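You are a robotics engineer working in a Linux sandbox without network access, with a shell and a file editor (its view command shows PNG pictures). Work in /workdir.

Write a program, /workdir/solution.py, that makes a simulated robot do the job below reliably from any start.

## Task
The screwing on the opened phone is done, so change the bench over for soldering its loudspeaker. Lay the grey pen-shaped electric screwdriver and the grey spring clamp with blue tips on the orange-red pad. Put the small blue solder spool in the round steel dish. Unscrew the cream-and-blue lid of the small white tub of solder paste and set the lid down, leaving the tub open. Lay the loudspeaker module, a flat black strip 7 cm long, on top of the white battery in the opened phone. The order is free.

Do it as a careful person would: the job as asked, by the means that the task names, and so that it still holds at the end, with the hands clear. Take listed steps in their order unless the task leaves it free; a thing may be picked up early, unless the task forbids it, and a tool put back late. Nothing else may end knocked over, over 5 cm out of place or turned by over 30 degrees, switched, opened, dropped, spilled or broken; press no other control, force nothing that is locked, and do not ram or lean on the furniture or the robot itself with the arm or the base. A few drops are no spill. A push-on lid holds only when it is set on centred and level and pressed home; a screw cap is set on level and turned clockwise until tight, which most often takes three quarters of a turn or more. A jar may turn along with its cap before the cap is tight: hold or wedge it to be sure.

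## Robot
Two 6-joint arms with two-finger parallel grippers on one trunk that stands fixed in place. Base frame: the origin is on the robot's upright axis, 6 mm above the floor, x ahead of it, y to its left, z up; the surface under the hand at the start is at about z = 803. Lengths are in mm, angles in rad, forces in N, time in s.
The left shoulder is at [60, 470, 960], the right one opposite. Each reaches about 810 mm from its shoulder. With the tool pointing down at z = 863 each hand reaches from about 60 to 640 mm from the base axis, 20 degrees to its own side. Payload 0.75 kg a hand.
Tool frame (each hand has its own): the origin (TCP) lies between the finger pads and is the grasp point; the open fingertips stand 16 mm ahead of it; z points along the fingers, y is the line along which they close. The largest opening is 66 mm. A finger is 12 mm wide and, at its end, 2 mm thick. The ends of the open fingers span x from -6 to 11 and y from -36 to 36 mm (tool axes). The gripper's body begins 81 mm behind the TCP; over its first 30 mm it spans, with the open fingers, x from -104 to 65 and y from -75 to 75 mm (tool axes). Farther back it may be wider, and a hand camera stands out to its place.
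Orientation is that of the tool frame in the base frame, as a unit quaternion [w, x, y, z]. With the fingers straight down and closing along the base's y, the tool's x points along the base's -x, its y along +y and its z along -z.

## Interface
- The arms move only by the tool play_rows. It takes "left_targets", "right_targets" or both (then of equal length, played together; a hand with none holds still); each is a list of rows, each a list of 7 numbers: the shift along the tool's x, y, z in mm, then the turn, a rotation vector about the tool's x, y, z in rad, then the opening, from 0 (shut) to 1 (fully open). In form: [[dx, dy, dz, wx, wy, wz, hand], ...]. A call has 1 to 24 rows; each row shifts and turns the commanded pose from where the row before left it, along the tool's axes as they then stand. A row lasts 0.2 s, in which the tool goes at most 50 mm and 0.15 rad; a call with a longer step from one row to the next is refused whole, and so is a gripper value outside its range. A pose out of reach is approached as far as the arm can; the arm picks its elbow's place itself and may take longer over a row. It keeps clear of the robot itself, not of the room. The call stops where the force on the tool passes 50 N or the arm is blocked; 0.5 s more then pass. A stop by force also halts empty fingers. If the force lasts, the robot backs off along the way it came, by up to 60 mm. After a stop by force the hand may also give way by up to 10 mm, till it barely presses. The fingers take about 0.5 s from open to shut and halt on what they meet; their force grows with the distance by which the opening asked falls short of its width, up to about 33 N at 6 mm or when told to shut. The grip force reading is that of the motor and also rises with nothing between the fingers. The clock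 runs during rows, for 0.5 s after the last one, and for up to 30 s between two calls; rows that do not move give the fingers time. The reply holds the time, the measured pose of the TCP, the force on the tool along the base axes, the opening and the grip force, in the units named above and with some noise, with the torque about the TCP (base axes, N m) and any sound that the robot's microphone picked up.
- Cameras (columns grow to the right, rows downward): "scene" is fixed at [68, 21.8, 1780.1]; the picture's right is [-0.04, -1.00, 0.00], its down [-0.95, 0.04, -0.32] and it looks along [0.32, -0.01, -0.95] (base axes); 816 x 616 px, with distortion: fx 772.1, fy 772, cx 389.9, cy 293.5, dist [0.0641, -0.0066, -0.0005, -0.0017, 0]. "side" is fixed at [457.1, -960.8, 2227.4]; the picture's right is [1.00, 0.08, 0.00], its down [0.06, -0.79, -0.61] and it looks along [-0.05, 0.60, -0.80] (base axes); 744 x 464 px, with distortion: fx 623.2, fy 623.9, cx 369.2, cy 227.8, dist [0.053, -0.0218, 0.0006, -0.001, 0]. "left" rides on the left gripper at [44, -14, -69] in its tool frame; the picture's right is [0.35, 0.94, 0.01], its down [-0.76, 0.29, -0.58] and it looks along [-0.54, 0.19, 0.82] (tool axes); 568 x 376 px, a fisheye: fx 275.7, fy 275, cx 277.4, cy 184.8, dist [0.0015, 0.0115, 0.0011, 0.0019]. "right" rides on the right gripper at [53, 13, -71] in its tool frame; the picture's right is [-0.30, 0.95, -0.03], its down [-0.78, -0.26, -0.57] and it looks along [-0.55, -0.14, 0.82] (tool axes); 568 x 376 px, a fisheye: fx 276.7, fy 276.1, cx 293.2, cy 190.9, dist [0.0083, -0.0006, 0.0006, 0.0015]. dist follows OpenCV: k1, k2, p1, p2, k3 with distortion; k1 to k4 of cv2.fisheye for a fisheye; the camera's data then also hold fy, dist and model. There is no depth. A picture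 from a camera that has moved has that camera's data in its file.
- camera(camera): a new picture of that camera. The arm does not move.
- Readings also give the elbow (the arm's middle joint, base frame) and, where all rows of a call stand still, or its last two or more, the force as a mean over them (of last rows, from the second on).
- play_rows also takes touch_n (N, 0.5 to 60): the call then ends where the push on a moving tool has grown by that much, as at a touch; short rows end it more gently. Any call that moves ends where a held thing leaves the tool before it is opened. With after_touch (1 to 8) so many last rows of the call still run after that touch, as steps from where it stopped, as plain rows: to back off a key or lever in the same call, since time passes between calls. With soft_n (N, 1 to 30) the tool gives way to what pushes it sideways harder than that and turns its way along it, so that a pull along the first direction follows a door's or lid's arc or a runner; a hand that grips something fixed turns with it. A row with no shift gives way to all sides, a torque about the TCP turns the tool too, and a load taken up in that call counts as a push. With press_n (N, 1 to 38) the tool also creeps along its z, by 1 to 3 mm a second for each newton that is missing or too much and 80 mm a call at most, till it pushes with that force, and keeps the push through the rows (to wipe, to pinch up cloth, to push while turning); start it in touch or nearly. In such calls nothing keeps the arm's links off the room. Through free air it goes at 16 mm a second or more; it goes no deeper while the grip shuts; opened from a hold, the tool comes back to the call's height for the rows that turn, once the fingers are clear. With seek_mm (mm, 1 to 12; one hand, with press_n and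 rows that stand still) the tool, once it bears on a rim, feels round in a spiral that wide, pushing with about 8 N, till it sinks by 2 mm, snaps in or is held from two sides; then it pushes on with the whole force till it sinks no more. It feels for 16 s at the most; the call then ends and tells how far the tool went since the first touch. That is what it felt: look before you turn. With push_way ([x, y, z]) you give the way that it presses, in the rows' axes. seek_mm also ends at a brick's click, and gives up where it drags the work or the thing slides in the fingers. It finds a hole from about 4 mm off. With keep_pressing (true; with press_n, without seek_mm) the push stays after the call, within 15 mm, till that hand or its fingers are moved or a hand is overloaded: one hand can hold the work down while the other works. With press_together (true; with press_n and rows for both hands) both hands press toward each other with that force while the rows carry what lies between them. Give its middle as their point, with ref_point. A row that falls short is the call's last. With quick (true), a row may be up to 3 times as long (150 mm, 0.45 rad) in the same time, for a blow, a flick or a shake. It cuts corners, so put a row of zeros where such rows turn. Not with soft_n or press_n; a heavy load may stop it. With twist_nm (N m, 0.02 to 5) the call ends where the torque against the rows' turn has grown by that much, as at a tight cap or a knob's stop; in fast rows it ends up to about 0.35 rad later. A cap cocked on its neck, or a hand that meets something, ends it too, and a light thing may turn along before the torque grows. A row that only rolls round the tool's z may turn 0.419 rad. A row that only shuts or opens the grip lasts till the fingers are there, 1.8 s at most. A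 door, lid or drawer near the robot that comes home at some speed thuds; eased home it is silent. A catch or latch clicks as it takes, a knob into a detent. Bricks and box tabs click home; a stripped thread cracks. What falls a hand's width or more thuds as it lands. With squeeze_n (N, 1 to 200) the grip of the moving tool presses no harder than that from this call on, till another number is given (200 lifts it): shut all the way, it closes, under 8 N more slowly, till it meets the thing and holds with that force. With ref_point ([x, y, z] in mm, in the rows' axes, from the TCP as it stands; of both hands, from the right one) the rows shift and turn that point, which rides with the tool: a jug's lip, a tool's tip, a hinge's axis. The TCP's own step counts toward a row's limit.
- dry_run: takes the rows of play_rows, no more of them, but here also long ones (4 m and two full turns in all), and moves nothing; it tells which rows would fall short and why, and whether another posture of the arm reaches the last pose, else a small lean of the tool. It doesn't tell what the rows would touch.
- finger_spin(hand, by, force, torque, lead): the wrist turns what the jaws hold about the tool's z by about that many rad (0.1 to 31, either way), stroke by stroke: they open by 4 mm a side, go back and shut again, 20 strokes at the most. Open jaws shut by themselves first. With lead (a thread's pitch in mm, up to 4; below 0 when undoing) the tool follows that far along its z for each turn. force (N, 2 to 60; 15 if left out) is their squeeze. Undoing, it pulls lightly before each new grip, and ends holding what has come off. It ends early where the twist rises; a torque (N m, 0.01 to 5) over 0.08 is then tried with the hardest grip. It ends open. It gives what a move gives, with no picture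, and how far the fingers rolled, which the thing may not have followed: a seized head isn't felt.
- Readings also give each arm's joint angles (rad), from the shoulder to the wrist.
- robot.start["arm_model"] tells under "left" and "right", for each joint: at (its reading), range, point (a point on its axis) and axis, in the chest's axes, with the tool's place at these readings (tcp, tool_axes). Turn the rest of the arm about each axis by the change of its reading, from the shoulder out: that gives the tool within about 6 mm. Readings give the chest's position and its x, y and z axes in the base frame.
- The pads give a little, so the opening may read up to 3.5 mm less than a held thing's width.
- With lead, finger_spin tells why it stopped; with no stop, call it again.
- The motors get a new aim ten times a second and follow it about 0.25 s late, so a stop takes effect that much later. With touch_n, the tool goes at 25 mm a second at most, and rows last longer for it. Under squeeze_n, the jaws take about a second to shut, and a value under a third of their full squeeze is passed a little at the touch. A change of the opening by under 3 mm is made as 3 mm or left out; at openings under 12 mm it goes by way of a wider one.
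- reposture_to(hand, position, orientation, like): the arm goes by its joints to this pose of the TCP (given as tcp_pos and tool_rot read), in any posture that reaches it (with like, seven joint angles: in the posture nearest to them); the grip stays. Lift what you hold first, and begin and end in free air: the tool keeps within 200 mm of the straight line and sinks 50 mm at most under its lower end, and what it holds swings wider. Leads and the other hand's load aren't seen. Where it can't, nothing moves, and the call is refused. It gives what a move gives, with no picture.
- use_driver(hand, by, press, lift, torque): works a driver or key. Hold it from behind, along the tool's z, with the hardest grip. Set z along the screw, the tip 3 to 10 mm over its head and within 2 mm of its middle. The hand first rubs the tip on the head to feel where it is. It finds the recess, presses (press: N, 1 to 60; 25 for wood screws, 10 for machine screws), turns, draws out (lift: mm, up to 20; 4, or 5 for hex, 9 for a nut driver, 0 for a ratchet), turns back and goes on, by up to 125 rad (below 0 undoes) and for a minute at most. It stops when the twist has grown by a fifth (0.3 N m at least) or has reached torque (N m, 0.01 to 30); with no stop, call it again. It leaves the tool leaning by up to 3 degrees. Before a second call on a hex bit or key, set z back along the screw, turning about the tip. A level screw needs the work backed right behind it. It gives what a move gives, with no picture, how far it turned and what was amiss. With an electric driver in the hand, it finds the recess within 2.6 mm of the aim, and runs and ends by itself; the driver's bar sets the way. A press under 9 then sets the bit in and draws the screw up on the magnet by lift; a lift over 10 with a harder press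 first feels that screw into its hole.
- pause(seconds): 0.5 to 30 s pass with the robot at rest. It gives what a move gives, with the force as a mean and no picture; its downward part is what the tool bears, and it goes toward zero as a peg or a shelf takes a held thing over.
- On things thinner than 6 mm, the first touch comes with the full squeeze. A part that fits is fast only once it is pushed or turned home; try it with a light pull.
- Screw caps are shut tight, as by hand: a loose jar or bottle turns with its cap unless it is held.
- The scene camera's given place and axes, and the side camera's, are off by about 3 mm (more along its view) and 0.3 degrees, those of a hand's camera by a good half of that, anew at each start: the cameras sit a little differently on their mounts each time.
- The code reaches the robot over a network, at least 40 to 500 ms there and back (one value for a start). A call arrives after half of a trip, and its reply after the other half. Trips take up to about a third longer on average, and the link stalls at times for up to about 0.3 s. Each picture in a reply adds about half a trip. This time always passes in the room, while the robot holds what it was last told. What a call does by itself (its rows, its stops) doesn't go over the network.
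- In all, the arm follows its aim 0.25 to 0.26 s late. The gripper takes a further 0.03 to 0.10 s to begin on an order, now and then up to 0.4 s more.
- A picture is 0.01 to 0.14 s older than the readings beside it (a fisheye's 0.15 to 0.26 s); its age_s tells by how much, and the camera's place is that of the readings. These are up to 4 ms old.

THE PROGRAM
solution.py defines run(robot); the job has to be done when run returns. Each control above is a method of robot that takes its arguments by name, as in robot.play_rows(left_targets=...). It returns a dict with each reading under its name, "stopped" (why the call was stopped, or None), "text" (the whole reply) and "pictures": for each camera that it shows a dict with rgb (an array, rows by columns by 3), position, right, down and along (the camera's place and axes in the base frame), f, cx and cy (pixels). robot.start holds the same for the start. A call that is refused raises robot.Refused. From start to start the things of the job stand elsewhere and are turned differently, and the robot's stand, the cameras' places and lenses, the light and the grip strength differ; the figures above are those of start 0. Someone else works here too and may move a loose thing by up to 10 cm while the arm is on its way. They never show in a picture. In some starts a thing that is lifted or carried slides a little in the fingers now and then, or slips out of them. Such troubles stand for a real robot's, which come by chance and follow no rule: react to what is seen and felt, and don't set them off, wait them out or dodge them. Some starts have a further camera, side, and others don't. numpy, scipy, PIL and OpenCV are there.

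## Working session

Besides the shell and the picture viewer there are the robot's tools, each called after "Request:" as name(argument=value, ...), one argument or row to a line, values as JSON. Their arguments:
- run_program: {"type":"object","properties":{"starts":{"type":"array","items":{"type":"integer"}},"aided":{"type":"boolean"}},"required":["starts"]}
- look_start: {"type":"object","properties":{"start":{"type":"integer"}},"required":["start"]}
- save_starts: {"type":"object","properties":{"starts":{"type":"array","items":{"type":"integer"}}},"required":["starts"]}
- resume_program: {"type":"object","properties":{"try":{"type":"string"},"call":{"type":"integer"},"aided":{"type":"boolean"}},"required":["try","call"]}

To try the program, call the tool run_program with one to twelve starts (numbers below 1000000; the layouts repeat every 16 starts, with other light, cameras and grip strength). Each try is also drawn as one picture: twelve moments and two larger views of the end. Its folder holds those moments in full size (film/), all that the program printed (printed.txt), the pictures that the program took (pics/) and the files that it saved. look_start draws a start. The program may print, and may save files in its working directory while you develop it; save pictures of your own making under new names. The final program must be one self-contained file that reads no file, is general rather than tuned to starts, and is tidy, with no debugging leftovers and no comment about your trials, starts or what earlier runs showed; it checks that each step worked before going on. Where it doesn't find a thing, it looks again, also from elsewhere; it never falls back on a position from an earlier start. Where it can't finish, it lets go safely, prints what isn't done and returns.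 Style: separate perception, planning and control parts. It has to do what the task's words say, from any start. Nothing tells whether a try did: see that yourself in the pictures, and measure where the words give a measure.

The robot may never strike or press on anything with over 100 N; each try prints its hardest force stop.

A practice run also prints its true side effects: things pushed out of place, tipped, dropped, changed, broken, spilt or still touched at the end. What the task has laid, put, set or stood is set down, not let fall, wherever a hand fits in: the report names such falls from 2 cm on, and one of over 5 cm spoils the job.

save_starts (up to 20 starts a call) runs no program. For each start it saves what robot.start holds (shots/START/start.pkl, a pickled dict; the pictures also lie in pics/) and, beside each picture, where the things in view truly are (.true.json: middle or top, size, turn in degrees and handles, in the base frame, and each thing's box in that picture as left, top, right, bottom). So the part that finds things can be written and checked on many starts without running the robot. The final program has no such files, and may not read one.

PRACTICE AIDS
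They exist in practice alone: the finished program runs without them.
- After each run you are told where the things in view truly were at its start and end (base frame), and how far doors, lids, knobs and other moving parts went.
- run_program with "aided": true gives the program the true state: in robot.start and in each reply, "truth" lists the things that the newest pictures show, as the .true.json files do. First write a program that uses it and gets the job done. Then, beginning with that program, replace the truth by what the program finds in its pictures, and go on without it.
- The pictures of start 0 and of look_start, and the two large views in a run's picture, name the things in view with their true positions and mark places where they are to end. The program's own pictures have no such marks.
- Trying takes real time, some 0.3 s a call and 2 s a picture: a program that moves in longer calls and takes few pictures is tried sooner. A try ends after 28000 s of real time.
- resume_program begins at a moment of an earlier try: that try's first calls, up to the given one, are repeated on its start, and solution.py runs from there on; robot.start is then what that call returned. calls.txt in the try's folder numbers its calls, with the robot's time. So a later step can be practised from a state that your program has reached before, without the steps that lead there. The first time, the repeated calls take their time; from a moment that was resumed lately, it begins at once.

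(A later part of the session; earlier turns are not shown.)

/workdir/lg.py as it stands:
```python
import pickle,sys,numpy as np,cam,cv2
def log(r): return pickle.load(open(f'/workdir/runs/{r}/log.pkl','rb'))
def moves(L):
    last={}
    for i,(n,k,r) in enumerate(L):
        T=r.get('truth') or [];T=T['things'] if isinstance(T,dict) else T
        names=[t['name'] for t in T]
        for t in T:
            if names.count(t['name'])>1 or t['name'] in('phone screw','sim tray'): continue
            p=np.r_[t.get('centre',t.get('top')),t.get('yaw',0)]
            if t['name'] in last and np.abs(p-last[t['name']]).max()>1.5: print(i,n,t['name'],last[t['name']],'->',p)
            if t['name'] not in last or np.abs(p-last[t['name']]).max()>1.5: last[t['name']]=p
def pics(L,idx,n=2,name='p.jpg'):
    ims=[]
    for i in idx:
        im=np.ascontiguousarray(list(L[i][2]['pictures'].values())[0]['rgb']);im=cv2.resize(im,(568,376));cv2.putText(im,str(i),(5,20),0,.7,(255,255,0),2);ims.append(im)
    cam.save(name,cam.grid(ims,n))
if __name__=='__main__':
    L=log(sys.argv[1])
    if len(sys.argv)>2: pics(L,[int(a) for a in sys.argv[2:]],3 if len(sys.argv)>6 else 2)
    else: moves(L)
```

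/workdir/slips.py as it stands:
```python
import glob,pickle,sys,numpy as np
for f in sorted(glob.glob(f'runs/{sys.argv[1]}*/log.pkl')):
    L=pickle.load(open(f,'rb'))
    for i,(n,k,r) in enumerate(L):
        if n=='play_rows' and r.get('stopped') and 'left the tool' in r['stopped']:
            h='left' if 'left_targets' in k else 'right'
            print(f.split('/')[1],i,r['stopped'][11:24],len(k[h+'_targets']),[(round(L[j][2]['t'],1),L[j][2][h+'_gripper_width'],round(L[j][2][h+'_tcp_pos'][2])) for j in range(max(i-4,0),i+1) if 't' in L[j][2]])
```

Request:
run_program(
  starts=[34,35,36,37,38,39,40,41,42,43],
)

```text
start 34: the program ran to its end; ended at 577 s after 204 calls; force stops 0; side effects: none; picture: runs/025_start34/film.png
truly, at the start (base frame, mm): electric screwdriver middle [372.0, -131.0, 749.0], turned -79.0 degrees; heat pad middle [492.0, -55.0, 755.0], turned -87.0 degrees; solder spool middle [315.0, 94.0, 753.0], turned 77.0 degrees; parts dish top [301.0, 259.0, 742.0], turned -79.0 degrees; solder paste tub middle [301.0, 140.0, 749.0], turned -81.0 degrees; loudspeaker module middle [332.0, 34.0, 742.0], turned 3.0 degrees; phone battery middle [312.0, -53.0, 747.0], turned -83.0 degrees; spring clamp middle [315.0, -264.0, 746.0], turned -1.0 degrees; red test probe middle [360.0, 31.0, 946.0], turned 114.0 degrees; focus knob middle [475.0, 83.0, 1064.0], turned to -0.0 degrees (shut -150.0, open 150.0); microscope head middle [400.0, 41.0, 1064.0], slid to -0.0 (shut -19.0, open 19.0); flat screwdriver middle [404.0, 256.0, 765.0], turned -83.0 degrees; hex bolt middle [386.0, 150.0, 746.0], turned -79.0 degrees; sprung jaw middle [408.0, 210.0, 752.0], slid to -0.0 (shut 0.0, open 14.0); plastic block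 middle [412.0, 153.0, 744.0], turned -87.0 degrees; tub lid middle [301.0, 140.0, 759.0], turned -81.0 degrees
truly, at the end (base frame, mm): electric screwdriver middle [489.0, -61.0, 765.0], turned -130.0 degrees; heat pad middle [492.0, -55.0, 755.0], turned -87.0 degrees; solder spool middle [298.0, 249.0, 757.0], turned 131.0 degrees; parts dish top [304.0, 255.0, 742.0], turned -78.0 degrees; solder paste tub middle [297.0, 141.0, 749.0], turned -81.0 degrees; loudspeaker module middle [310.0, -52.0, 751.0], turned 95.0 degrees; phone battery middle [313.0, -55.0, 747.0], turned -83.0 degrees; spring clamp middle [520.0, -77.0, 761.0], turned 48.0 degrees; spray trigger middle [327.0, -455.0, 751.0], turned to -0.0 degrees (shut 0.0, open 22.0); alcohol sprayer middle [339.0, -413.0, 756.0], turned 5.0 degrees; long driver bit middle [301.0, -363.0, 742.0], turned -33.0 degrees; pliers arm middle [436.0, -501.0, 745.0], turned to -0.0 degrees (shut 0.0, open 28.0); orange pliers middle [430.0, -491.0, 744.0], turned -1.0 degrees; cotton bud middle [320.0, -352.0, 742.0], turned -24.0 degrees; white cable middle [425.0, -383.0, 745.0]; 9 V battery middle [470.0, -580.0, 764.0], turned -93.0 degrees
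truly, parts that move: focus knob turns from -150 (shut) to 150 (open) degrees: -0 at the start, -0 to -0 on the way, -0 at the end; microscope head slides from -19 (shut) to 19 (open) mm: -0 at the start, -0 to -0 on the way, -0 at the end; sprung jaw slides from 0 (shut) to 14 (open) mm: -0 at the start, -0 to -0 on the way, -0 at the end; tighten button slides from 0 (shut) to 1 (open) mm: -0 at the start, -0 to -0 on the way, -0 at the end; loosen button slides from 0 (shut) to 1 (open) mm: -0 at the start, -0 to -0 on the way, -0 at the end; screwdriver bit turns from 0 (shut) to 360 (open) degrees: 0 at the start, 0 to 0 on the way, 0 at the end; spray trigger turns from 0 (shut) to 22 (open) degrees: -0 at the start, -0 to -0 on the way, -0 at the end; pliers arm turns from 0 (shut) to 28 (open) degrees: -0 at the start, -0 to -0 on the way, -0 at the end
Trying to lay the loudspeaker on the battery: stopped in row 6 (left hand): the held thing left the tool; the commanded pose is now the measured one.
The bench is changed over.

start 35: the program ran to its end; ended at 522 s after 195 calls; force stops 0; side effects: none; picture: runs/025_start35/film.png
truly, at the start (base frame, mm): electric screwdriver middle [367.0, -111.0, 824.0], turned -84.0 degrees; heat pad middle [504.0, -40.0, 830.0], turned -92.0 degrees; solder spool middle [321.0, 208.0, 828.0], turned 47.0 degrees; parts dish top [314.0, 340.0, 816.0], turned -79.0 degrees; solder paste tub middle [316.0, 132.0, 823.0], turned -100.0 degrees; loudspeaker module middle [339.0, 73.0, 816.0], turned -2.0 degrees; phone battery middle [308.0, -22.0, 822.0], turned -88.0 degrees; spring clamp middle [296.0, -256.0, 820.0], turned -10.0 degrees; red test probe middle [368.0, 66.0, 1039.0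], turned 102.0 degrees; tighten button middle [368.0, -108.0, 834.0], slid to -0.0 (shut 0.0, open 1.0); loosen button middle [369.0, -125.0, 834.0], slid to -0.0 (shut 0.0, open 1.0); screwdriver bit middle [358.0, -25.0, 825.0], turned to -0.0 degrees (shut 0.0, open 360.0); opened phone middle [308.0, -36.0, 822.0], turned -88.0 degrees; padded envelope middle [313.0, -55.0, 815.0], turned -103.0 degrees; microscope head middle [413.0, 74.0, 1169.0], slid to -0.0 (shut -21.0, open 21.0); tub lid middle [316.0, 132.0, 834.0], turned -100.0 degrees
truly, at the end (base frame, mm): electric screwdriver middle [501.0, -39.0, 841.0], turned -141.0 degrees; heat pad middle [505.0, -40.0, 830.0], turned -92.0 degrees; solder spool middle [307.0, 343.0, 832.0], turned 49.0 degrees; parts dish top [314.0, 339.0, 816.0], turned -79.0 degrees; solder paste tub middle [316.0, 129.0, 823.0], turned -100.0 degrees; loudspeaker module middle [305.0, -20.0, 826.0], turned 88.0 degrees; phone battery middle [306.0, -20.0, 822.0], turned -88.0 degrees; spring clamp middle [528.0, -79.0, 837.0], turned -142.0 degrees; spray trigger middle [287.0, -461.0, 826.0], turned to -0.0 degrees (shut 0.0, open 22.0); alcohol sprayer middle [304.0, -417.0, 831.0], turned 0.0 degrees; orange pliers middle [396.0, -510.0, 819.0], turned -6.0 degrees; pliers arm middle [401.0, -521.0, 819.0], turned to -0.0 degrees (shut 0.0, open 28.0); long driver bit middle [268.0, -358.0, 816.0], turned -38.0 degrees; parts dish middle [314.0, 339.0, 825.0], turned -79.0 degrees; cotton bud middle [290.0, -348.0, 816.0], turned -29.0 degrees; 9 V battery middle [418.0, -602.0, 840.0], turned -94.0 degrees
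truly, parts that move: tighten button slides from 0 (shut) to 1 (open) mm: -0 at the start, -0 to -0 on the way, -0 at the end; loosen button slides from 0 (shut) to 1 (open) mm: -0 at the start, -0 to -0 on the way, -0 at the end; screwdriver bit turns from 0 (shut) to 360 (open) degrees: -0 at the start, -0 to -0 on the way, -0 at the end; microscope head slides from -21 (shut) to 21 (open) mm: -0 at the start, -0 to -0 on the way, -0 at the end; spray trigger turns from 0 (shut) to 22 (open) degrees: -0 at the start, -0 to -0 on the way, -0 at the end; pliers arm turns from 0 (shut) to 28 (open) degrees: -0 at the start, -0 to -0 on the way, -0 at the end; sprung jaw slides from 0 (shut) to 16 (open) mm: -0 at the start, -0 to -0 on the way, -0 at the end; clamp arm turns from 0 (shut) to 26 (open) degrees: -0 at the start, -0 to -0 on the way, -0 at the end
The bench is changed over.

start 36: the program ran to its end; ended at 583 s after 223 calls; force stops 1, the hardest at 50 N; side effects: none; picture: runs/025_start36/film.png
truly, at the start (base frame, mm): electric screwdriver middle [376.0, -187.0, 807.0], turned -88.0 degrees; heat pad middle [516.0, -127.0, 813.0], turned -96.0 degrees; solder spool middle [357.0, 62.0, 811.0], turned 37.0 degrees; parts dish top [344.0, 256.0, 800.0], turned -89.0 degrees; solder paste tub middle [352.0, 113.0, 806.0], turned -82.0 degrees; loudspeaker module middle [361.0, -4.0, 799.0], turned -6.0 degrees; phone battery middle [324.0, -94.0, 805.0], turned -92.0 degrees; spring clamp middle [302.0, -323.0, 804.0], turned -8.0 degrees; red test probe middle [390.0, -12.0, 1020.0], turned 95.0 degrees; tighten button middle [376.0, -183.0, 817.0], slid to -0.0 (shut 0.0, open 1.0); loosen button middle [377.0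, -200.0, 817.0], slid to -0.0 (shut 0.0, open 1.0); heat-shrink sleeve middle [451.0, -210.0, 819.0], turned -135.0 degrees; screwdriver bit middle [373.0, -101.0, 808.0], turned to 0.0 degrees (shut 0.0, open 360.0); microscope head middle [434.0, -8.0, 1147.0], slid to -0.0 (shut -21.0, open 21.0); padded envelope middle [326.0, -128.0, 799.0], turned -107.0 degrees; opened phone middle [324.0, -108.0, 805.0], turned -92.0 degrees
truly, at the end (base frame, mm): electric screwdriver middle [518.0, -128.0, 823.0], turned -140.0 degrees; heat pad middle [519.0, -129.0, 813.0], turned -95.0 degrees; solder spool middle [332.0, 255.0, 815.0], turned 79.0 degrees; parts dish top [342.0, 255.0, 800.0], turned -88.0 degrees; solder paste tub middle [353.0, 111.0, 806.0], turned -81.0 degrees; loudspeaker module middle [328.0, -94.0, 809.0], turned -90.0 degrees; phone battery middle [326.0, -94.0, 805.0], turned -92.0 degrees; spring clamp middle [532.0, -163.0, 820.0], turned 39.0 degrees; alcohol sprayer middle [288.0, -483.0, 812.0], turned -2.0 degrees; spray trigger middle [270.0, -526.0, 808.0], turned to -0.0 degrees (shut 0.0, open 22.0); cotton bud middle [272.0, -465.0, 799.0], turned -64.0 degrees; white cable middle [378.0, -453.0, 803.0]; long driver bit middle [255.0, -417.0, 799.0], turned -46.0 degrees; yellow toothbrush middle [367.0, -402.0, 803.0], turned -14.0 degrees; needle probe middle [388.0, -370.0, 803.0], turned -10.0 degrees; orange pliers middle [376.0, -582.0, 802.0], turned -10.0 degrees
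truly, parts that move: tighten button slides from 0 (shut) to 1 (open) mm: -0 at the start, -0 to -0 on the way, -0 at the end; loosen button slides from 0 (shut) to 1 (open) mm: -0 at the start, -0 to -0 on the way, -0 at the end; screwdriver bit turns from 0 (shut) to 360 (open) degrees: 0 at the start, 0 to 0 on the way, 0 at the end; microscope head slides from -21 (shut) to 21 (open) mm: -0 at the start, -0 to -0 on the way, -0 at the end; spray trigger turns from 0 (shut) to 22 (open) degrees: -0 at the start, -0 to -0 on the way, -0 at the end; sprung jaw slides from 0 (shut) to 15 (open) mm: -0 at the start, -0 to -0 on the way, -0 at the end; clamp arm turns from 0 (shut) to 26 (open) degrees: -0 at the start, -0 to -0 on the way, -0 at the end; tweezers leg turns from 0 (shut) to 4 (open) degrees: -0 at the start, -0 to -0 on the way, -0 at the end
Trying to lay the loudspeaker on the battery: the left hand missed the loudspeaker.
The bench is changed over.

start 37: the program ran to its end; ended at 862 s after 319 calls; force stops 0; side effects: paste tub tipped; paste tub was pushed out of place; picture: runs/025_start37/film.png
truly, at the start (base frame, mm): electric screwdriver middle [445.0, -96.0, 822.0], turned -78.0 degrees; heat pad middle [574.0, -9.0, 828.0], turned -85.0 degrees; solder spool middle [328.0, 130.0, 826.0], turned -9.0 degrees; parts dish top [332.0, 344.0, 814.0], turned -102.0 degrees; solder paste tub middle [375.0, 194.0, 821.0], turned -98.0 degrees; loudspeaker module middle [396.0, 84.0, 814.0], turned 5.0 degrees; phone battery middle [376.0, -13.0, 820.0], turned -81.0 degrees; spring clamp middle [391.0, -249.0, 818.0], turned 0.0 degrees; red test probe middle [426.0, 81.0, 1038.0], turned 110.0 degrees;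 microscope head middle [470.0, 94.0, 1167.0], slid to -0.0 (shut -21.0, open 21.0); focus knob middle [552.0, 142.0, 1167.0], turned to -0.0 degrees (shut -150.0, open 150.0); loosen button middle [449.0, -109.0, 832.0], slid to -0.0 (shut 0.0, open 1.0); tighten button middle [445.0, -92.0, 832.0], slid to -0.0 (shut 0.0, open 1.0); lint-free wipe middle [397.0, -185.0, 815.0], its own corners [[349.0, -157.0, 812.0], [361.0, -228.0, 812.0], [445.0, -213.0, 812.0], [434.0, -146.0, 812.0]], 100% lying open; opened phone middle [378.0, -26.0, 820.0], turned -81.0 degrees; padded envelope middle [385.0, -46.0, 813.0], turned -96.0 degrees
truly, at the end (base frame, mm): electric screwdriver middle [566.0, -20.0, 839.0], turned -130.0 degrees; heat pad middle [574.0, -9.0, 828.0], turned -85.0 degrees; solder spool middle [330.0, 354.0, 830.0], turned 3.0 degrees; parts dish top [332.0, 345.0, 814.0], turned -103.0 degrees; solder paste tub middle [348.0, 148.0, 830.0], turned 5.0 degrees; loudspeaker module middle [378.0, -11.0, 824.0], turned -76.0 degrees; phone battery middle [375.0, -14.0, 820.0], turned -81.0 degrees; spring clamp middle [530.0, 7.0, 835.0], turned -130.0 degrees; spray trigger middle [390.0, -461.0, 824.0], turned to -0.0 degrees (shut 0.0, open 22.0); alcohol sprayer middle [387.0, -414.0, 829.0], turned 24.0 degrees; parts dish middle [332.0, 345.0, 823.0], turned -103.0 degrees; cotton bud middle [395.0, -340.0, 814.0], turned -23.0 degrees; thin rubber ring middle [360.0, -284.0, 813.0], turned -85.0 degrees; orange pliers middle [520.0, -489.0, 816.0], turned 1.0 degrees; pliers arm middle [526.0, -500.0, 817.0], turned to -0.0 degrees (shut 0.0, open 28.0); blank card middle [463.0, 310.0, 812.0], turned -85.0 degrees
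truly, parts that move: microscope head slides from -21 (shut) to 21 (open) mm: -0 at the start, -0 to -0 on the way, -0 at the end; focus knob turns from -150 (shut) to 150 (open) degrees: -0 at the start, -0 to -0 on the way, -0 at the end; loosen button slides from 0 (shut) to 1 (open) mm: -0 at the start, -0 to -0 on the way, -0 at the end; tighten button slides from 0 (shut) to 1 (open) mm: -0 at the start, -0 to -0 on the way, -0 at the end; clamp arm turns from 0 (shut) to 26 (open) degrees: -0 at the start, -0 to -0 on the way, -0 at the end; spray trigger turns from 0 (shut) to 22 (open) degrees: -0 at the start, -0 to -0 on the way, -0 at the end; pliers arm turns from 0 (shut) to 28 (open) degrees: -0 at the start, -0 to -0 on the way, -0 at the end; sprung jaw slides from 0 (shut) to 15 (open) mm: -0 at the start, -0 to -0 on the way, -0 at the end
Trying to open the tub and set its lid down: stopped in row 5 (right hand): the held thing left the tool; the commanded pose is now the measured one.
Trying to open the tub and set its lid down: the left hand missed the tub.
Trying to open the tub and set its lid down: the left hand missed the tub.
Trying to open the tub and set its lid down: the left hand missed the tub.
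Trying to open the tub and set its lid down: the left hand missed the tub.
Trying to open the tub and set its lid down: the left hand missed the tub.
Not done: open the tub and set its lid down.

start 38: the program ran to its end; ended at 504 s after 203 calls; force stops 0; side effects: none; picture: runs/025_start38/film.png
truly, at the start (base frame, mm): electric screwdriver middle [383.0, -176.0, 706.0], turned -89.0 degrees; heat pad middle [508.0, -125.0, 712.0], turned -97.0 degrees; solder spool middle [357.0, 57.0, 709.0], turned 78.0 degrees; parts dish top [376.0, 227.0, 699.0], turned -88.0 degrees; solder paste tub middle [348.0, 104.0, 706.0], turned -110.0 degrees; loudspeaker module middle [373.0, -14.0, 699.0], turned -7.0 degrees; phone battery middle [339.0, -93.0, 704.0], turned -93.0 degrees; spring clamp middle [307.0, -291.0, 703.0], turned -11.0 degrees; microscope head middle [438.0, -19.0, 1006.0], slid to -0.0 (shut -19.0, open 19.0); red test probe middle [398.0, -22.0, 893.0], turned 89.0 degrees; heat-shrink sleeve middle [450.0, -197.0, 717.0], turned -136.0 degrees; focus knob middle [515.0, 8.0, 1006.0], turned to -0.0 degrees (shut -150.0, open 150.0); loosen button middle [384.0, -187.0, 715.0], slid to -0.0 (shut 0.0, open 1.0); tighten button middle [384.0, -172.0, 715.0], slid to -0.0 (shut 0.0, open 1.0); tweezers leg middle [519.0, -206.0, 715.0], turned to -0.0 degrees (shut 0.0, open 4.0); bent tweezers middle [522.0, -211.0, 714.0], turned -146.0 degrees
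truly, at the end (base frame, mm): electric screwdriver middle [508.0, -136.0, 721.0], turned -150.0 degrees; heat pad middle [508.0, -125.0, 712.0], turned -97.0 degrees; solder spool middle [367.0, 222.0, 713.0], turned 113.0 degrees; parts dish top [376.0, 224.0, 699.0], turned -89.0 degrees; solder paste tub middle [347.0, 99.0, 706.0], turned -108.0 degrees; loudspeaker module middle [335.0, -93.0, 708.0], turned -88.0 degrees; phone battery middle [338.0, -92.0, 704.0], turned -93.0 degrees; spring clamp middle [483.0, -107.0, 718.0], turned -171.0 degrees; alcohol sprayer middle [289.0, -442.0, 712.0], turned 8.0 degrees; spray trigger middle [280.0, -482.0, 708.0], turned to -0.0 degrees (shut 0.0, open 22.0); orange pliers middle [378.0, -523.0, 701.0], turned -11.0 degrees; pliers arm middle [381.0, -533.0, 701.0], turned to -0.0 degrees (shut 0.0, open 28.0); cotton bud middle [298.0, -375.0, 699.0], turned -34.0 degrees; white cable middle [406.0, -413.0, 702.0]; yellow toothbrush middle [373.0, -364.0, 702.0], turned -15.0 degrees; 9 V battery middle [399.0, -616.0, 720.0], turned -114.0 degrees
truly, parts that move: microscope head slides from -19 (shut) to 19 (open) mm: -0 at the start, -0 to -0 on the way, -0 at the end; focus knob turns from -150 (shut) to 150 (open) degrees: -0 at the start, -0 to -0 on the way, -0 at the end; loosen button slides from 0 (shut) to 1 (open) mm: -0 at the start, -0 to -0 on the way, -0 at the end; tighten button slides from 0 (shut) to 1 (open) mm: -0 at the start, -0 to -0 on the way, -0 at the end; tweezers leg turns from 0 (shut) to 4 (open) degrees: -0 at the start, -0 to -0 on the way, -0 at the end; tweezers leg turns from 0 (shut) to 4 (open) degrees: -0 at the start, -0 to -0 on the way, -0 at the end; tweezers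 leg turns from 0 (shut) to 2 (open) degrees: -0 at the start, -0 to -0 on the way, -0 at the end; spray trigger turns from 0 (shut) to 22 (open) degrees: -0 at the start, -0 to -0 on the way, -0 at the end
The bench is changed over.

start 39: the program ran to its end; ended at 488 s after 192 calls; force stops 0; side effects: none; picture: runs/025_start39/film.png
truly, at the start (base frame, mm): electric screwdriver middle [388.0, -50.0, 717.0], turned -76.0 degrees; heat pad middle [499.0, 28.0, 723.0], turned -84.0 degrees; solder spool middle [322.0, 142.0, 721.0], turned -167.0 degrees; parts dish top [297.0, 327.0, 711.0], turned -81.0 degrees; solder paste tub middle [304.0, 203.0, 717.0], turned -95.0 degrees; loudspeaker module middle [342.0, 107.0, 710.0], turned 6.0 degrees; phone battery middle [326.0, 21.0, 715.0], turned -80.0 degrees; spring clamp middle [339.0, -182.0, 714.0], turned 2.0 degrees; red test probe middle [368.0, 104.0, 907.0], turned 108.0 degrees; microscope head middle [406.0, 116.0, 1020.0], slid to -0.0 (shut -19.0, open 19.0); focus knob middle [477.0, 161.0, 1020.0], turned to -0.0 degrees (shut -150.0, open 150.0); tighten button middle [388.0, -47.0, 726.0], slid to -0.0 (shut 0.0, open 1.0); loosen button middle [391.0, -62.0, 726.0], slid to -0.0 (shut 0.0, open 1.0); screwdriver bit middle [370.0, 24.0, 718.0], turned to 0.0 degrees (shut 0.0, open 360.0); opened phone middle [328.0, 9.0, 715.0], turned -80.0 degrees; padded envelope middle [334.0, -8.0, 710.0], turned -95.0 degrees
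truly, at the end (base frame, mm): electric screwdriver middle [499.0, 24.0, 732.0], turned -130.0 degrees; heat pad middle [499.0, 28.0, 723.0], turned -84.0 degrees; solder spool middle [305.0, 317.0, 725.0], turned -137.0 degrees; parts dish top [301.0, 324.0, 711.0], turned -81.0 degrees; solder paste tub middle [302.0, 201.0, 717.0], turned -94.0 degrees; loudspeaker module middle [320.0, 20.0, 719.0], turned 109.0 degrees; phone battery middle [325.0, 20.0, 715.0], turned -80.0 degrees; spring clamp middle [462.0, 39.0, 729.0], turned -131.0 degrees; spray trigger middle [360.0, -365.0, 719.0], turned to -0.0 degrees (shut 0.0, open 22.0); alcohol sprayer middle [369.0, -324.0, 723.0], turned 8.0 degrees; 9 V battery middle [491.0, -471.0, 731.0], turned -69.0 degrees; parts dish middle [301.0, 324.0, 718.0], turned -81.0 degrees; pliers arm middle [467.0, -403.0, 712.0], turned to -0.0 degrees (shut 0.0, open 28.0); button middle [501.0, -619.0, 759.0], slid to -0.0 (shut 0.0, open 1.0); orange pliers middle [461.0, -394.0, 712.0], turned 2.0 degrees; red jumper lead middle [449.0, 364.0, 715.0]
truly, parts that move: microscope head slides from -19 (shut) to 19 (open) mm: -0 at the start, -0 to -0 on the way, -0 at the end; focus knob turns from -150 (shut) to 150 (open) degrees: -0 at the start, -0 to -0 on the way, -0 at the end; tighten button slides from 0 (shut) to 1 (open) mm: -0 at the start, -0 to -0 on the way, -0 at the end; loosen button slides from 0 (shut) to 1 (open) mm: -0 at the start, -0 to -0 on the way, -0 at the end; screwdriver bit turns from 0 (shut) to 360 (open) degrees: 0 at the start, 0 to 0 on the way, 0 at the end; spray trigger turns from 0 (shut) to 22 (open) degrees: -0 at the start, -0 to -0 on the way, -0 at the end; pliers arm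 turns from 0 (shut) to 28 (open) degrees: -0 at the start, -0 to -0 on the way, -0 at the end; button slides from 0 (shut) to 1 (open) mm: -0 at the start, -0 to -0 on the way, -0 at the end
The bench is changed over.

start 40: the program ran to its end; ended at 472 s after 179 calls; force stops 0; side effects: none; picture: runs/025_start40/film.png
truly, at the start (base frame, mm): electric screwdriver middle [336.0, -86.0, 804.0], turned -84.0 degrees; heat pad middle [469.0, -18.0, 810.0], turned -92.0 degrees; solder spool middle [273.0, 141.0, 809.0], turned 73.0 degrees; parts dish top [293.0, 355.0, 797.0], turned -92.0 degrees; solder paste tub middle [295.0, 211.0, 803.0], turned -81.0 degrees; loudspeaker module middle [309.0, 92.0, 796.0], turned -2.0 degrees; phone battery middle [278.0, 0.0, 802.0], turned -88.0 degrees; spring clamp middle [262.0, -223.0, 801.0], turned -6.0 degrees; red test probe middle [337.0, 86.0, 1013.0], turned 94.0 degrees; tighten button middle [336.0, -83.0, 814.0], slid to -0.0 (shut 0.0, open 1.0); loosen button middle [338.0, -99.0, 813.0], slid to -0.0 (shut 0.0, open 1.0); heat-shrink sleeve middle [411.0, -104.0, 815.0], turned -131.0 degrees; screwdriver bit middle [327.0, -3.0, 805.0], turned to 0.0 degrees (shut 0.0, open 360.0); focus knob middle [465.0, 131.0, 1138.0], turned to -0.0 degrees (shut -150.0, open 150.0); microscope head middle [381.0, 93.0, 1138.0], slid to -0.0 (shut -21.0, open 21.0); opened phone middle [279.0, -13.0, 802.0], turned -88.0 degrees
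truly, at the end (base frame, mm): electric screwdriver middle [467.0, -40.0, 820.0], turned -151.0 degrees; heat pad middle [469.0, -18.0, 810.0], turned -92.0 degrees; solder spool middle [282.0, 350.0, 813.0], turned 100.0 degrees; parts dish top [290.0, 354.0, 797.0], turned -93.0 degrees; solder paste tub middle [297.0, 210.0, 803.0], turned -82.0 degrees; loudspeaker module middle [281.0, -2.0, 806.0], turned 93.0 degrees; phone battery middle [280.0, -1.0, 802.0], turned -88.0 degrees; spring clamp middle [444.0, 6.0, 817.0], turned 10.0 degrees; spray trigger middle [257.0, -426.0, 806.0], turned to -0.0 degrees (shut 0.0, open 22.0); pliers arm middle [368.0, -484.0, 799.0], turned to 0.0 degrees (shut 0.0, open 28.0); orange pliers middle [363.0, -474.0, 798.0], turned -6.0 degrees; alcohol sprayer middle [274.0, -383.0, 811.0], turned 0.0 degrees; 9 V battery middle [386.0, -577.0, 819.0], turned -118.0 degrees; parts dish middle [290.0, 354.0, 805.0], turned -93.0 degrees; long driver bit middle [239.0, -326.0, 796.0], turned -38.0 degrees; cotton bud middle [260.0, -316.0, 796.0], turned -29.0 degrees
truly, parts that move: tighten button slides from 0 (shut) to 1 (open) mm: -0 at the start, -0 to -0 on the way, -0 at the end; loosen button slides from 0 (shut) to 1 (open) mm: -0 at the start, -0 to -0 on the way, -0 at the end; screwdriver bit turns from 0 (shut) to 360 (open) degrees: 0 at the start, 0 to 0 on the way, -0 at the end; focus knob turns from -150 (shut) to 150 (open) degrees: -0 at the start, -0 to -0 on the way, -0 at the end; microscope head slides from -21 (shut) to 21 (open) mm: -0 at the start, -0 to -0 on the way, -0 at the end; spray trigger turns from 0 (shut) to 22 (open) degrees: -0 at the start, -0 to -0 on the way, -0 at the end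; pliers arm turns from 0 (shut) to 28 (open) degrees: 0 at the start, 0 to 0 on the way, 0 at the end; sprung jaw slides from 0 (shut) to 16 (open) mm: -0 at the start, -0 to -0 on the way, -0 at the end
The bench is changed over.

start 41: the program ran to its end; ended at 505 s after 195 calls; force stops 0; side effects: none; picture: runs/025_start41/film.png
truly, at the start (base frame, mm): electric screwdriver middle [430.0, -87.0, 737.0], turned -76.0 degrees; heat pad middle [542.0, -8.0, 742.0], turned -84.0 degrees; solder spool middle [344.0, 109.0, 741.0], turned 122.0 degrees; parts dish top [348.0, 295.0, 730.0], turned -88.0 degrees; solder paste tub middle [363.0, 181.0, 736.0], turned -91.0 degrees; loudspeaker module middle [382.0, 72.0, 730.0], turned 6.0 degrees; phone battery middle [367.0, -15.0, 735.0], turned -80.0 degrees; spring clamp middle [380.0, -226.0, 733.0], turned 4.0 degrees; focus knob middle [519.0, 126.0, 1043.0], turned to -0.0 degrees (shut -150.0, open 150.0); red test probe middle [409.0, 69.0, 928.0], turned 96.0 degrees; microscope head middle [448.0, 82.0, 1043.0], slid to -0.0 (shut -19.0, open 19.0); flat screwdriver middle [441.0, 291.0, 752.0], turned -80.0 degrees; sprung jaw middle [446.0, 246.0, 740.0], slid to -0.0 (shut 0.0, open 14.0); blank card middle [436.0, 274.0, 728.0], turned -84.0 degrees; board holder middle [472.0, 248.0, 737.0], turned 4.0 degrees; parts dish middle [348.0, 295.0, 738.0], turned -88.0 degrees
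truly, at the end (base frame, mm): electric screwdriver middle [542.0, -8.0, 751.0], turned -131.0 degrees; heat pad middle [542.0, -7.0, 742.0], turned -84.0 degrees; solder spool middle [343.0, 283.0, 745.0], turned 146.0 degrees; parts dish top [349.0, 291.0, 730.0], turned -87.0 degrees; solder paste tub middle [364.0, 180.0, 736.0], turned -91.0 degrees; loudspeaker module middle [364.0, -15.0, 739.0], turned 68.0 degrees; phone battery middle [369.0, -16.0, 735.0], turned -80.0 degrees; spring clamp middle [569.0, -41.0, 748.0], turned -121.0 degrees; spray trigger middle [402.0, -405.0, 739.0], turned to -0.0 degrees (shut 0.0, open 22.0); alcohol sprayer middle [411.0, -364.0, 743.0], turned 8.0 degrees; parts dish middle [349.0, 291.0, 738.0], turned -87.0 degrees; long driver bit middle [372.0, -316.0, 730.0], turned -30.0 degrees; cotton bud middle [391.0, -305.0, 730.0], turned -21.0 degrees; 9 V battery middle [525.0, -516.0, 751.0], turned -119.0 degrees; pliers arm middle [510.0, -443.0, 732.0], turned to -0.0 degrees (shut 0.0, open 28.0); orange pliers middle [504.0, -435.0, 731.0], turned 2.0 degrees
truly, parts that move: focus knob turns from -150 (shut) to 150 (open) degrees: -0 at the start, -0 to -0 on the way, -0 at the end; microscope head slides from -19 (shut) to 19 (open) mm: -0 at the start, -0 to -0 on the way, -0 at the end; sprung jaw slides from 0 (shut) to 14 (open) mm: -0 at the start, -0 to -0 on the way, -0 at the end; tighten button slides from 0 (shut) to 1 (open) mm: -0 at the start, -0 to -0 on the way, -0 at the end; loosen button slides from 0 (shut) to 1 (open) mm: -0 at the start, -0 to -0 on the way, -0 at the end; spray trigger turns from 0 (shut) to 22 (open) degrees: -0 at the start, -0 to -0 on the way, -0 at the end; pliers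 arm turns from 0 (shut) to 28 (open) degrees: -0 at the start, -0 to -0 on the way, -0 at the end; clamp arm turns from 0 (shut) to 26 (open) degrees: -0 at the start, -0 to -0 on the way, -0 at the end
The bench is changed over.

start 42: the program ran to its end; ended at 561 s after 230 calls; force stops 0; side effects: none; picture: runs/025_start42/film.png
truly, at the start (base frame, mm): electric screwdriver middle [394.0, -98.0, 814.0], turned -81.0 degrees; heat pad middle [526.0, -20.0, 820.0], turned -88.0 degrees; solder spool middle [316.0, 209.0, 818.0], turned -118.0 degrees; parts dish top [322.0, 319.0, 806.0], turned -102.0 degrees; solder paste tub middle [337.0, 145.0, 813.0], turned -100.0 degrees; loudspeaker module middle [356.0, 82.0, 806.0], turned 2.0 degrees; phone battery middle [331.0, -13.0, 812.0], turned -84.0 degrees; spring clamp middle [328.0, -241.0, 811.0], turned -3.0 degrees; red test probe middle [385.0, 77.0, 1027.0], turned 106.0 degrees; microscope head middle [429.0, 87.0, 1155.0], slid to -0.0 (shut -21.0, open 21.0); tighten button middle [394.0, -95.0, 824.0], slid to -0.0 (shut 0.0, open 1.0); loosen button middle [397.0, -111.0, 824.0], slid to -0.0 (shut 0.0, open 1.0); focus knob middle [512.0, 130.0, 1155.0], turned to -0.0 degrees (shut -150.0, open 150.0); lint-free wipe middle [341.0, -184.0, 807.0], its own corners [[296.0, -152.0, 805.0], [302.0, -223.0, 805.0], [386.0, -215.0, 805.0], [380.0, -148.0, 805.0]], 100% lying open; padded envelope middle [337.0, -46.0, 805.0], turned -99.0 degrees; opened phone middle [332.0, -26.0, 812.0], turned -84.0 degrees
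truly, at the end (base frame, mm): electric screwdriver middle [523.0, -62.0, 831.0], turned -150.0 degrees; heat pad middle [525.0, -20.0, 820.0], turned -88.0 degrees; solder spool middle [333.0, 313.0, 822.0], turned -118.0 degrees; parts dish top [325.0, 317.0, 806.0], turned -103.0 degrees; solder paste tub middle [335.0, 144.0, 813.0], turned -99.0 degrees; loudspeaker module middle [331.0, -15.0, 816.0], turned 92.0 degrees; phone battery middle [333.0, -14.0, 812.0], turned -84.0 degrees; spring clamp middle [469.0, -25.0, 829.0], turned -91.0 degrees; parts dish middle [325.0, 317.0, 815.0], turned -103.0 degrees; tub lid middle [353.0, 232.0, 808.0], turned 148.0 degrees; flat screwdriver middle [440.0, 319.0, 831.0], turned -85.0 degrees; blank card middle [434.0, 301.0, 805.0], turned -88.0 degrees; sprung jaw middle [442.0, 269.0, 817.0], slid to -0.0 (shut 0.0, open 16.0); spray trigger middle [335.0, -449.0, 816.0], turned to -0.0 degrees (shut 0.0, open 22.0); plastic washer middle [383.0, 185.0, 806.0], turned -76.0 degrees; hex bolt middle [417.0, 205.0, 811.0], turned -80.0 degrees
truly, parts that move: microscope head slides from -21 (shut) to 21 (open) mm: -0 at the start, -0 to -0 on the way, -0 at the end; tighten button slides from 0 (shut) to 1 (open) mm: -0 at the start, -0 to -0 on the way, -0 at the end; loosen button slides from 0 (shut) to 1 (open) mm: -0 at the start, -0 to -0 on the way, -0 at the end; focus knob turns from -150 (shut) to 150 (open) degrees: -0 at the start, -0 to -0 on the way, -0 at the end; screwdriver bit turns from 0 (shut) to 360 (open) degrees: 0 at the start, 0 to 0 on the way, 0 at the end; spray trigger turns from 0 (shut) to 22 (open) degrees: -0 at the start, -0 to -0 on the way, -0 at the end; pliers arm turns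 from 0 (shut) to 28 (open) degrees: -0 at the start, -0 to -0 on the way, -0 at the end; sprung jaw slides from 0 (shut) to 16 (open) mm: -0 at the start, -0 to -0 on the way, -0 at the end
Trying to lay the loudspeaker on the battery: something holds the left hand back.
The bench is changed over.

start 43: the program ran to its end; ended at 553 s after 210 calls; force stops 0; side effects: none; picture: runs/025_start43/film.png
truly, at the start (base frame, mm): electric screwdriver middle [431.0, -121.0, 726.0], turned -82.0 degrees; heat pad middle [550.0, -54.0, 732.0], turned -89.0 degrees; solder spool middle [358.0, 78.0, 731.0], turned 5.0 degrees; parts dish top [370.0, 249.0, 720.0], turned -101.0 degrees; solder paste tub middle [374.0, 150.0, 726.0], turned -89.0 degrees; loudspeaker module middle [399.0, 40.0, 720.0], turned 1.0 degrees; phone battery middle [376.0, -43.0, 725.0], turned -85.0 degrees; spring clamp middle [369.0, -248.0, 724.0], turned -4.0 degrees; red test probe middle [426.0, 35.0, 917.0], turned 114.0 degrees; microscope head middle [465.0, 44.0, 1031.0], slid to -0.0 (shut -19.0, open 19.0); focus knob middle [540.0, 81.0, 1031.0], turned to -0.0 degrees (shut -150.0, open 150.0); tub lid middle [374.0, 150.0, 736.0], turned -70.0 degrees; plastic washer middle [425.0, 133.0, 719.0], turned -77.0 degrees; hex bolt middle [456.0, 150.0, 723.0], turned -81.0 degrees; small circuit board middle [413.0, 101.0, 719.0], turned -36.0 degrees; wire offcut middle [423.0, 182.0, 719.0], turned -141.0 degrees
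truly, at the end (base frame, mm): electric screwdriver middle [552.0, -63.0, 741.0], turned -141.0 degrees; heat pad middle [550.0, -53.0, 732.0], turned -89.0 degrees; solder spool middle [365.0, 256.0, 735.0], turned 24.0 degrees; parts dish top [370.0, 249.0, 720.0], turned -101.0 degrees; solder paste tub middle [373.0, 149.0, 726.0], turned -90.0 degrees; loudspeaker module middle [377.0, -41.0, 728.0], turned -84.0 degrees; phone battery middle [375.0, -45.0, 725.0], turned -85.0 degrees; spring clamp middle [523.0, -40.0, 739.0], turned -151.0 degrees; spray trigger middle [371.0, -433.0, 727.0], turned to -0.0 degrees (shut 0.0, open 22.0); alcohol sprayer middle [384.0, -393.0, 731.0], turned 4.0 degrees; long driver bit middle [347.0, -381.0, 719.0], turned -62.0 degrees; cotton bud middle [363.0, -374.0, 720.0], turned -71.0 degrees; pliers arm middle [476.0, -482.0, 722.0], turned to 0.0 degrees (shut 0.0, open 28.0); orange pliers middle [471.0, -473.0, 721.0], turned -4.0 degrees; 9 V battery middle [506.0, -556.0, 741.0], turned -112.0 degrees; white cable middle [466.0, -365.0, 723.0]
truly, parts that move: microscope head slides from -19 (shut) to 19 (open) mm: -0 at the start, -0 to -0 on the way, -0 at the end; focus knob turns from -150 (shut) to 150 (open) degrees: -0 at the start, -0 to -0 on the way, -0 at the end; loosen button slides from 0 (shut) to 1 (open) mm: -0 at the start, -0 to -0 on the way, -0 at the end; tighten button slides from 0 (shut) to 1 (open) mm: -0 at the start, -0 to -0 on the way, -0 at the end; spray trigger turns from 0 (shut) to 22 (open) degrees: -0 at the start, -0 to -0 on the way, -0 at the end; pliers arm turns from 0 (shut) to 28 (open) degrees: 0 at the start, 0 to 0 on the way, 0 at the end; sprung jaw slides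 from 0 (shut) to 14 (open) mm: -0 at the start, -0 to -0 on the way, -0 at the end; clamp arm turns from 0 (shut) to 26 (open) degrees: -0 at the start, -0 to -0 on the way, -0 at the end
The bench is changed over.
```

```bash
cd /workdir && cp -r src src_025; python3 slips.py 025; grep -n TROUBLE runs/025*/trace.txt | cut -c1-130 | grep -v "no free way"; a=$(grep "STEP open" runs/025_start37/trace.txt | head -1 | cut -d' ' -f1); b=$(grep "TROUBLE stopped" runs/025_start37/trace.txt | tail -1 | cut -d' ' -f1); awk -v a=$a -v b=$b '$1>=a && $1<=b+22' runs/025_start37/trace.txt | grep -v "  go\| add " | cut -c1-140
```

```text
025_start34 168 row 6 (left h 24 [(462.9, 25.0, 754), (465.0, 13.0, 754), (466.9, 13.0, 768), (469.1, 12.7, 776), (471.5, 0.0, 782)]
025_start37 196 row 22 (left  24 [(511.2, 46.8, 892), (513.3, 46.9, 886), (515.4, 34.0, 885), (517.4, 34.1, 885), (522.7, 0.0, 897)]
025_start37 199 row 5 (right  22 [(517.4, 34.1, 885), (522.7, 0.0, 897), (529.3, 35.5, 897), (531.4, 35.2, 902), (533.3, 50.7, 908)]
runs/025_start34/trace.txt:219:168 TROUBLE stopped in row 6 (left hand): the held thing left the tool; the commanded pose is now t
runs/025_start36/trace.txt:218:169 TROUBLE stopped in row 4 (left hand): the force on the tool passed its limit at 50 N (the readi
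runs/025_start36/trace.txt:219:170 TROUBLE the left hand missed the loudspeaker
runs/025_start37/trace.txt:236:196 TROUBLE stopped in row 22 (left hand): the held thing left the tool; the commanded pose is now 
runs/025_start37/trace.txt:238:199 TROUBLE stopped in row 5 (right hand): the held thing left the tool; the commanded pose is now 
runs/025_start37/trace.txt:261:218 TROUBLE the left hand missed the tub
runs/025_start37/trace.txt:302:240 TROUBLE the left hand missed the tub
runs/025_start37/trace.txt:391:290 TROUBLE the left hand missed the tub
runs/025_start37/trace.txt:408:302 TROUBLE the left hand missed the tub
runs/025_start37/trace.txt:425:314 TROUBLE the left hand missed the tub
runs/025_start42/trace.txt:240:186 TROUBLE something holds the left hand back
94  locate clamp ['r'] (array([522. ,   7.7, 831. ]), -130, 0.992, 0.76) 0.8s
94 transfer clamp 
94 STEP open the tub and set its lid down
96  move r 1 [ 299.  -479.5  998.5] miss [-1.   0.5 -1.5] 0.4 F [12.5  0.1  2.2] w 66.0
97  locate microscope ['s'] (array([404.9,  89.9, 814.6]), 5, 0.993, 0.59) 0.5s
97  locate pad ['s'] (array([572.3,  -3.8, 814.5]), 5, 1.003, 0.36) 0.5s
98  move l 1 [374.2 196.9 861.3] miss [ 1.9  1.5 -1.2] 0.4 F [-10.4  10.9   0.3] w 65.9
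100  locate tub ['l'] (array([372.7, 195.5, 815. ]), 329, 1.004, 0.78) 0.5s
100 approach tub left cost 1 [-0.  -0.  15.6] yaw -170 pitch 0 goal [372.7 195.5 815. ]
102  move l 1 [372.7 194.6 849.8] miss [-0.  -0.9 -0.3] 0.4 F [ 2.6 -1.6  6.3] w 48.2
103  move l 1 [372.6 194.9 828.6] miss [-0.1 -0.6 -1.9] 0.6 F [ 2.2 -3.3  5.6] w 48.2
104  grip (np.float64(38.546191153161985), 200, 'tub') 36.6 29.9 [373.2 196.1 827.3]
105  move l 1 [373.1 195.6 847.4] miss [-0.1 -0.5  0.5] 0.3 F [-1.3  1.2 -8.9] w 36.6
105 take 
106  move l 1 [348.6 190.8 860. ] miss [ 0.6  0.5 -0.6] 0.3 F [13.3 -7.7 -5.2] w 36.6
106 HO [349.3 182.6 846.8] [  95.1   31.7 -150.     0. ]
109  move r 1 [354.9 127.1 879. ] miss [ 0.7 -0.8 -2.4] 0.4 F [-11.6 -15.    4.4] w 52.0
110  move r 1 [352.5 157.9 861.6] miss [ 0.9  0.4 -1.4] 0.5 F [-11.9 -17.7   4.2] w 52.0
112 offset [-0.  -0.5  2. ]
117  move r 2 [348.3 189.4 849.5] miss [-1.   1.1  3.2] 0.6 F [-0.8 -2.2 -7.8] w 52.0
118  grip (np.float64(35.133247144809104), 200, 'tub') 33.5 30.3 [348.4 190.  852. ]
118 holder [3.8 0.1 7.9]
120  move l 2 [346.  195.3 866.9] miss [-1.6  0.2 -0.4] 0.4 F [10.3 -4.7 -2.5] w 46.6
125  move l 1 [348.3 191.2 858.7] miss [ 0.4  0.2 -1.7] 1.2 F [ 2.4  7.7 13.8] w 46.4
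126  grip (np.float64(38.546191153161985), 200, 'lid') 36.9 29.8 [347.3 190.9 857.1]
128  rel [-1.7 -0.2 19.3] 36.9 33.5
129  rel [-1.7 -0.1 19.5] 36.9 33.5
134  move l 2 [343.5 194.9 863.8] miss [ 0.3 -0.6 -1.3] 0.5 F [-10.6   6.    2.4] w 46.9
139  move l 1 [346.4 191.9 858.7] miss [1.8 0.9 0.1] 0.9 F [ 4.3  7.9 11.1] w 46.2
140  grip (np.float64(38.546191153161985), 200, 'lid') 36.7 30.5 [346.2 190.8 858. ]
142  rel [-1.  -0.1 19.3] 36.7 33.5
143  rel [-1.1  0.1 19.4] 36.7 33.5
149  move l 2 [342.4 196.8 867.4] miss [-0.7  1.   1.2] 0.5 F [-1.5  1.  -9. ] w 46.7
154  move l 1 [345.8 193.1 859.6] miss [1.8 1.7 0.1] 0.9 F [16.1  2.5 -4.6] w 45.7
155  grip (np.float64(38.546191153161985), 200, 'lid') 37.0 29.8 [345.1 191.1 860.2]
157  rel [-0.3 -0.4 18.3] 37.0 33.5
158  rel [-0.4 -0.3 18. ] 37.0 33.5
163  move l 2 [343.2 196.2 870.5] miss [-0.4 -0.3 -0.6] 0.7 F [-11.9   5.7  -1. ] w 47.0
168  move l 1 [346.  192.4 864.5] miss [1.9 0.1 0. ] 1.0 F [ 5.7  5.8 12.5] w 46.2
169  grip (np.float64(38.546191153161985), 200, 'lid') 37.0 30.8 [344.8 191.5 863.7]
171  rel [-0.8 -0.  18. ] 37.0 33.5
172  rel [-0.7 -0.1 19.1] 37.0 33.5
179  move l 2 [344.1 197.2 867.6] miss [ 0.4  0.9 -4. ] 0.4 F [ 2.4 -0.6  5.8] w 47.0
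184  move l 1 [344.8 193.9 864.7] miss [0.4 1.9 0.1] 1.0 F [ 9.5  3.8 -6.8] w 46.1
185  grip (np.float64(38.546191153161985), 200, 'lid') 36.8 29.5 [344.4 192.3 866.1]
187  rel [ 0.8  0.2 18.8] 36.8 33.5
188  rel [ 0.8  0.1 19.6] 36.8 33.5
192  move l 2 [337.8 198.  877.9] miss [-1.5 -1.   0. ] 0.7 F [-11.4   5.2  -0.8] w 46.8
193  move l 1 [345.6 193.9 871.3] miss [1.1 0.6 0.4] 0.4 F [-9.8  8.9  4.7] w 46.9
194  grip (np.float64(38.546191153161985), 200, 'lid') 34.0 29.8 [346.3 193.6 870.1]
196 TROUBLE stopped in row 22 (left hand): the held thing left the tool; the commanded pose is now the measured one
199 TROUBLE stopped in row 5 (right hand): the held thing left the tool; the commanded pose is now the measured one
204  move l 1 [ 297.8  478.  1002.3] miss [-2.2 -2.   2.3] 0.5 F [ 0.9 -1.6 -9. ] w 65.7
206  move r 1 [ 296.5 -479.1  999.6] miss [-3.5  0.9 -0.4] 1.8 F [-10.2   2.   -7.4] w 65.9
207  locate microscope ['s'] (array([404.9,  90. , 814.6]), 5, 0.992, 0.61) 0.5s
207  locate pad ['s'] (array([572.4,  -2.8, 814.6]), 5, 1.007, 0.35) 0.5s
208  move l 2 [344.7 181.9 860.4] miss [ 1.5  1.1 -2.1] 0.6 F [ 2.  -3.6  4.6] w 65.7
210  locate tub ['l'] None 0.2s
210  locate tub ['l'] (array([306.6, 220.1, 813.7]), 120, 0.888, 0.87) 0.5s
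211  move l 1 [307.6 220.2 863.1] miss [1.  0.  0.6] 0.3 F [  8.9 -11.7  -2.5] w 65.7
213  locate tub ['l'] (array([303.8, 222.2, 814.3]), 121, 0.887, 0.7) 0.6s
213 approach tub left cost 3 [-0.  -0.  13.8] yaw 90 pitch 0 goal [372.7 195.5 815. ]
215  move l 1 [304.5 223.3 845.5] miss [ 0.7  1.1 -0.5] 0.4 F [ 2.7 -2.6  6.4] w 43.7
217  move l 1 [303.9 222.1 829.1] miss [ 0.  -0.1  1.1] 0.6 F [-8.6 10.2 -0.9] w 43.7
218 TROUBLE the left hand missed the tub
220  move l 1 [304.8 221.1 865.1] miss [ 0.6 -0.1  2.7] 0.4 F [-0.5  1.1 -9.6] w 10.0
```

```bash
cd /workdir && for r in runs/021* runs/025* runs/018*; do echo "$r $(grep -h ' HO \|offset\|holder' $r/trace.txt | cut -d' ' -f2- | tr -s ' ' | tr '\n' ' ' | sed 's/HO \[[^]]*\]//') $(grep ' rel' $r/trace.txt | tr -d '[]' | awk '{printf "%s ",$5}')"; done | cut -c6-; ls runs/025_start37/film; python3 lg.py 025_start37 112 210
```

```text
021_start28  [ 95.9 31.7 -150. 0. ] offset [ 0. -2. 2.] holder [ 5. -2.8 1.4]  15.6 15.6 17.9 29.7 
021_start29  [ 104.4 31.3 -150. 0. ] offset [ 0. -0.5 0.5] holder [ 6.1 -0.7 0.8]  17.3 17.8 18.6 30.5 
021_start30  [ 96.5 37.3 -150. 0. ] offset [ 0. -1. -0.5] holder [ 5.2 -1.4 -2.5]  16.1 16.1 19.2 27.5 
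021_start31  [ 90.9 31.5 -105. 45. ] offset [-0. -1. 2.5] holder [ 6.1 -1.8 4.4]  16. 16.3 17.1 26.6 
021_start32  [ 102.4 31.7 -150. 0. ] offset [ 0. -0.5 1. ] holder [ 5. -1.2 1.1]  17. 16.9 18.1 30.6 
021_start33  [ 47.1 37.2 -150. 0. ] offset [-0. -1. 0.] holder [ 3.3 -2.1 1.9]  16.8 16.6 17.2 23.3 
025_start34  [ 92.4 31.9 -105. 45. ] offset [ 0. -1.5 1.5] holder [ 4.7 -1.8 1.5]  13.3 13.6 15.9 23.7 
025_start35  [ 98.4 31.7 -150. 0. ] offset [ 0. -4.5 1.5] holder [ 5.3 -4.7 2.4]  18.8 18.8 17.5 28.2 
025_start36  [ 94.1 31.8 -150. 0. ] offset [0. 3.5 1. ] holder [5.6 2.9 2.5]  15.9 16. 16.8 25.9 
025_start37  [ 95.1 31.7 -150. 0. ] offset [-0. -0.5 2. ] holder [3.8 0.1 7.9]  19.3 19.5 19.3 19.4 18.3 18. 18. 19.1 18.8 19.6 
025_start38  [ 83. 31.4 -120. 30. ] offset [-0. 1. 2.] holder [ 6. 1.6 -0.1]  15.7 15.8 16.5 26. 
025_start39  [ 106.1 37.2 -150. 0. ] offset [ 0. -0.5 1. ] holder [ 3.3 -0.9 2.7]  16.5 16.3 16.3 25.2 
025_start40  [ 48.1 37.7 -150. 0. ] offset [0. 0. 1.5] holder [ 5.3 -0.3 2.6]  14. 14.3 17.9 28.1 
025_start41  [ 97. 31.3 -150. 0. ] offset [ 0. -0.5 0.5] holder [ 4.9 -1.6 3.9]  15.7 15.6 16.5 27.5 
025_start42  [ 102.1 31.7 -150. 0. ] offset [-0. 2. 0.5] holder [5.6 1.4 1. ]  17.4 17.5 17.1 27.4 
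025_start43  [ 100.5 31.8 -120. 30. ] offset [-0. 0.5 0.5] holder [ 5. 0.5 -0. ]  16. 16. 15.7 28. 
018_start16  [ 101.8 37.8 -150. 0. ] offset [ 0. -1.5 2.5] holder [ 6.4 -2.1 3.5]  18. 18.1 18. 27.3 
018_start18  [ 92.3 32. -150. 0. ] offset [ 0. -1. -2.] holder [ 6.4 -1.1 -0.4]  14.9 14.9 17.5 25.5 
018_start19  [ 98.2 31.3 -150. 0. ] offset [-0. -3. 1.5] holder [ 5.3 -3.5 2.1]  17.6 17.4 20.5 27.6 
018_start23  [ 105.3 31.6 -150. 0. ] offset [ 0. -0.5 -0.5] holder [ 6.4 -1. 1.6]  16.1 16.3 16.8 24.2 
018_start26  [ 102.6 37.6 -150. 0. ] offset [0. 0. 0.] holder [ 5.1 -0.3 0. ]  16.7 16.8 18.2 28.5 
018_start27  [ 100.9 31.6 -150. 0. ] offset [-0. -1. 1.5] holder [ 5.9 -1.1 4.9]  17. 17.3 17.9 26.9 
00_0s.png
01_40s.png
02_82s.png
03_145s.png
04_222s.png
05_294s.png
06_413s.png
07_553s.png
08_658s.png
09_740s.png
10_802s.png
11_862s.png
```

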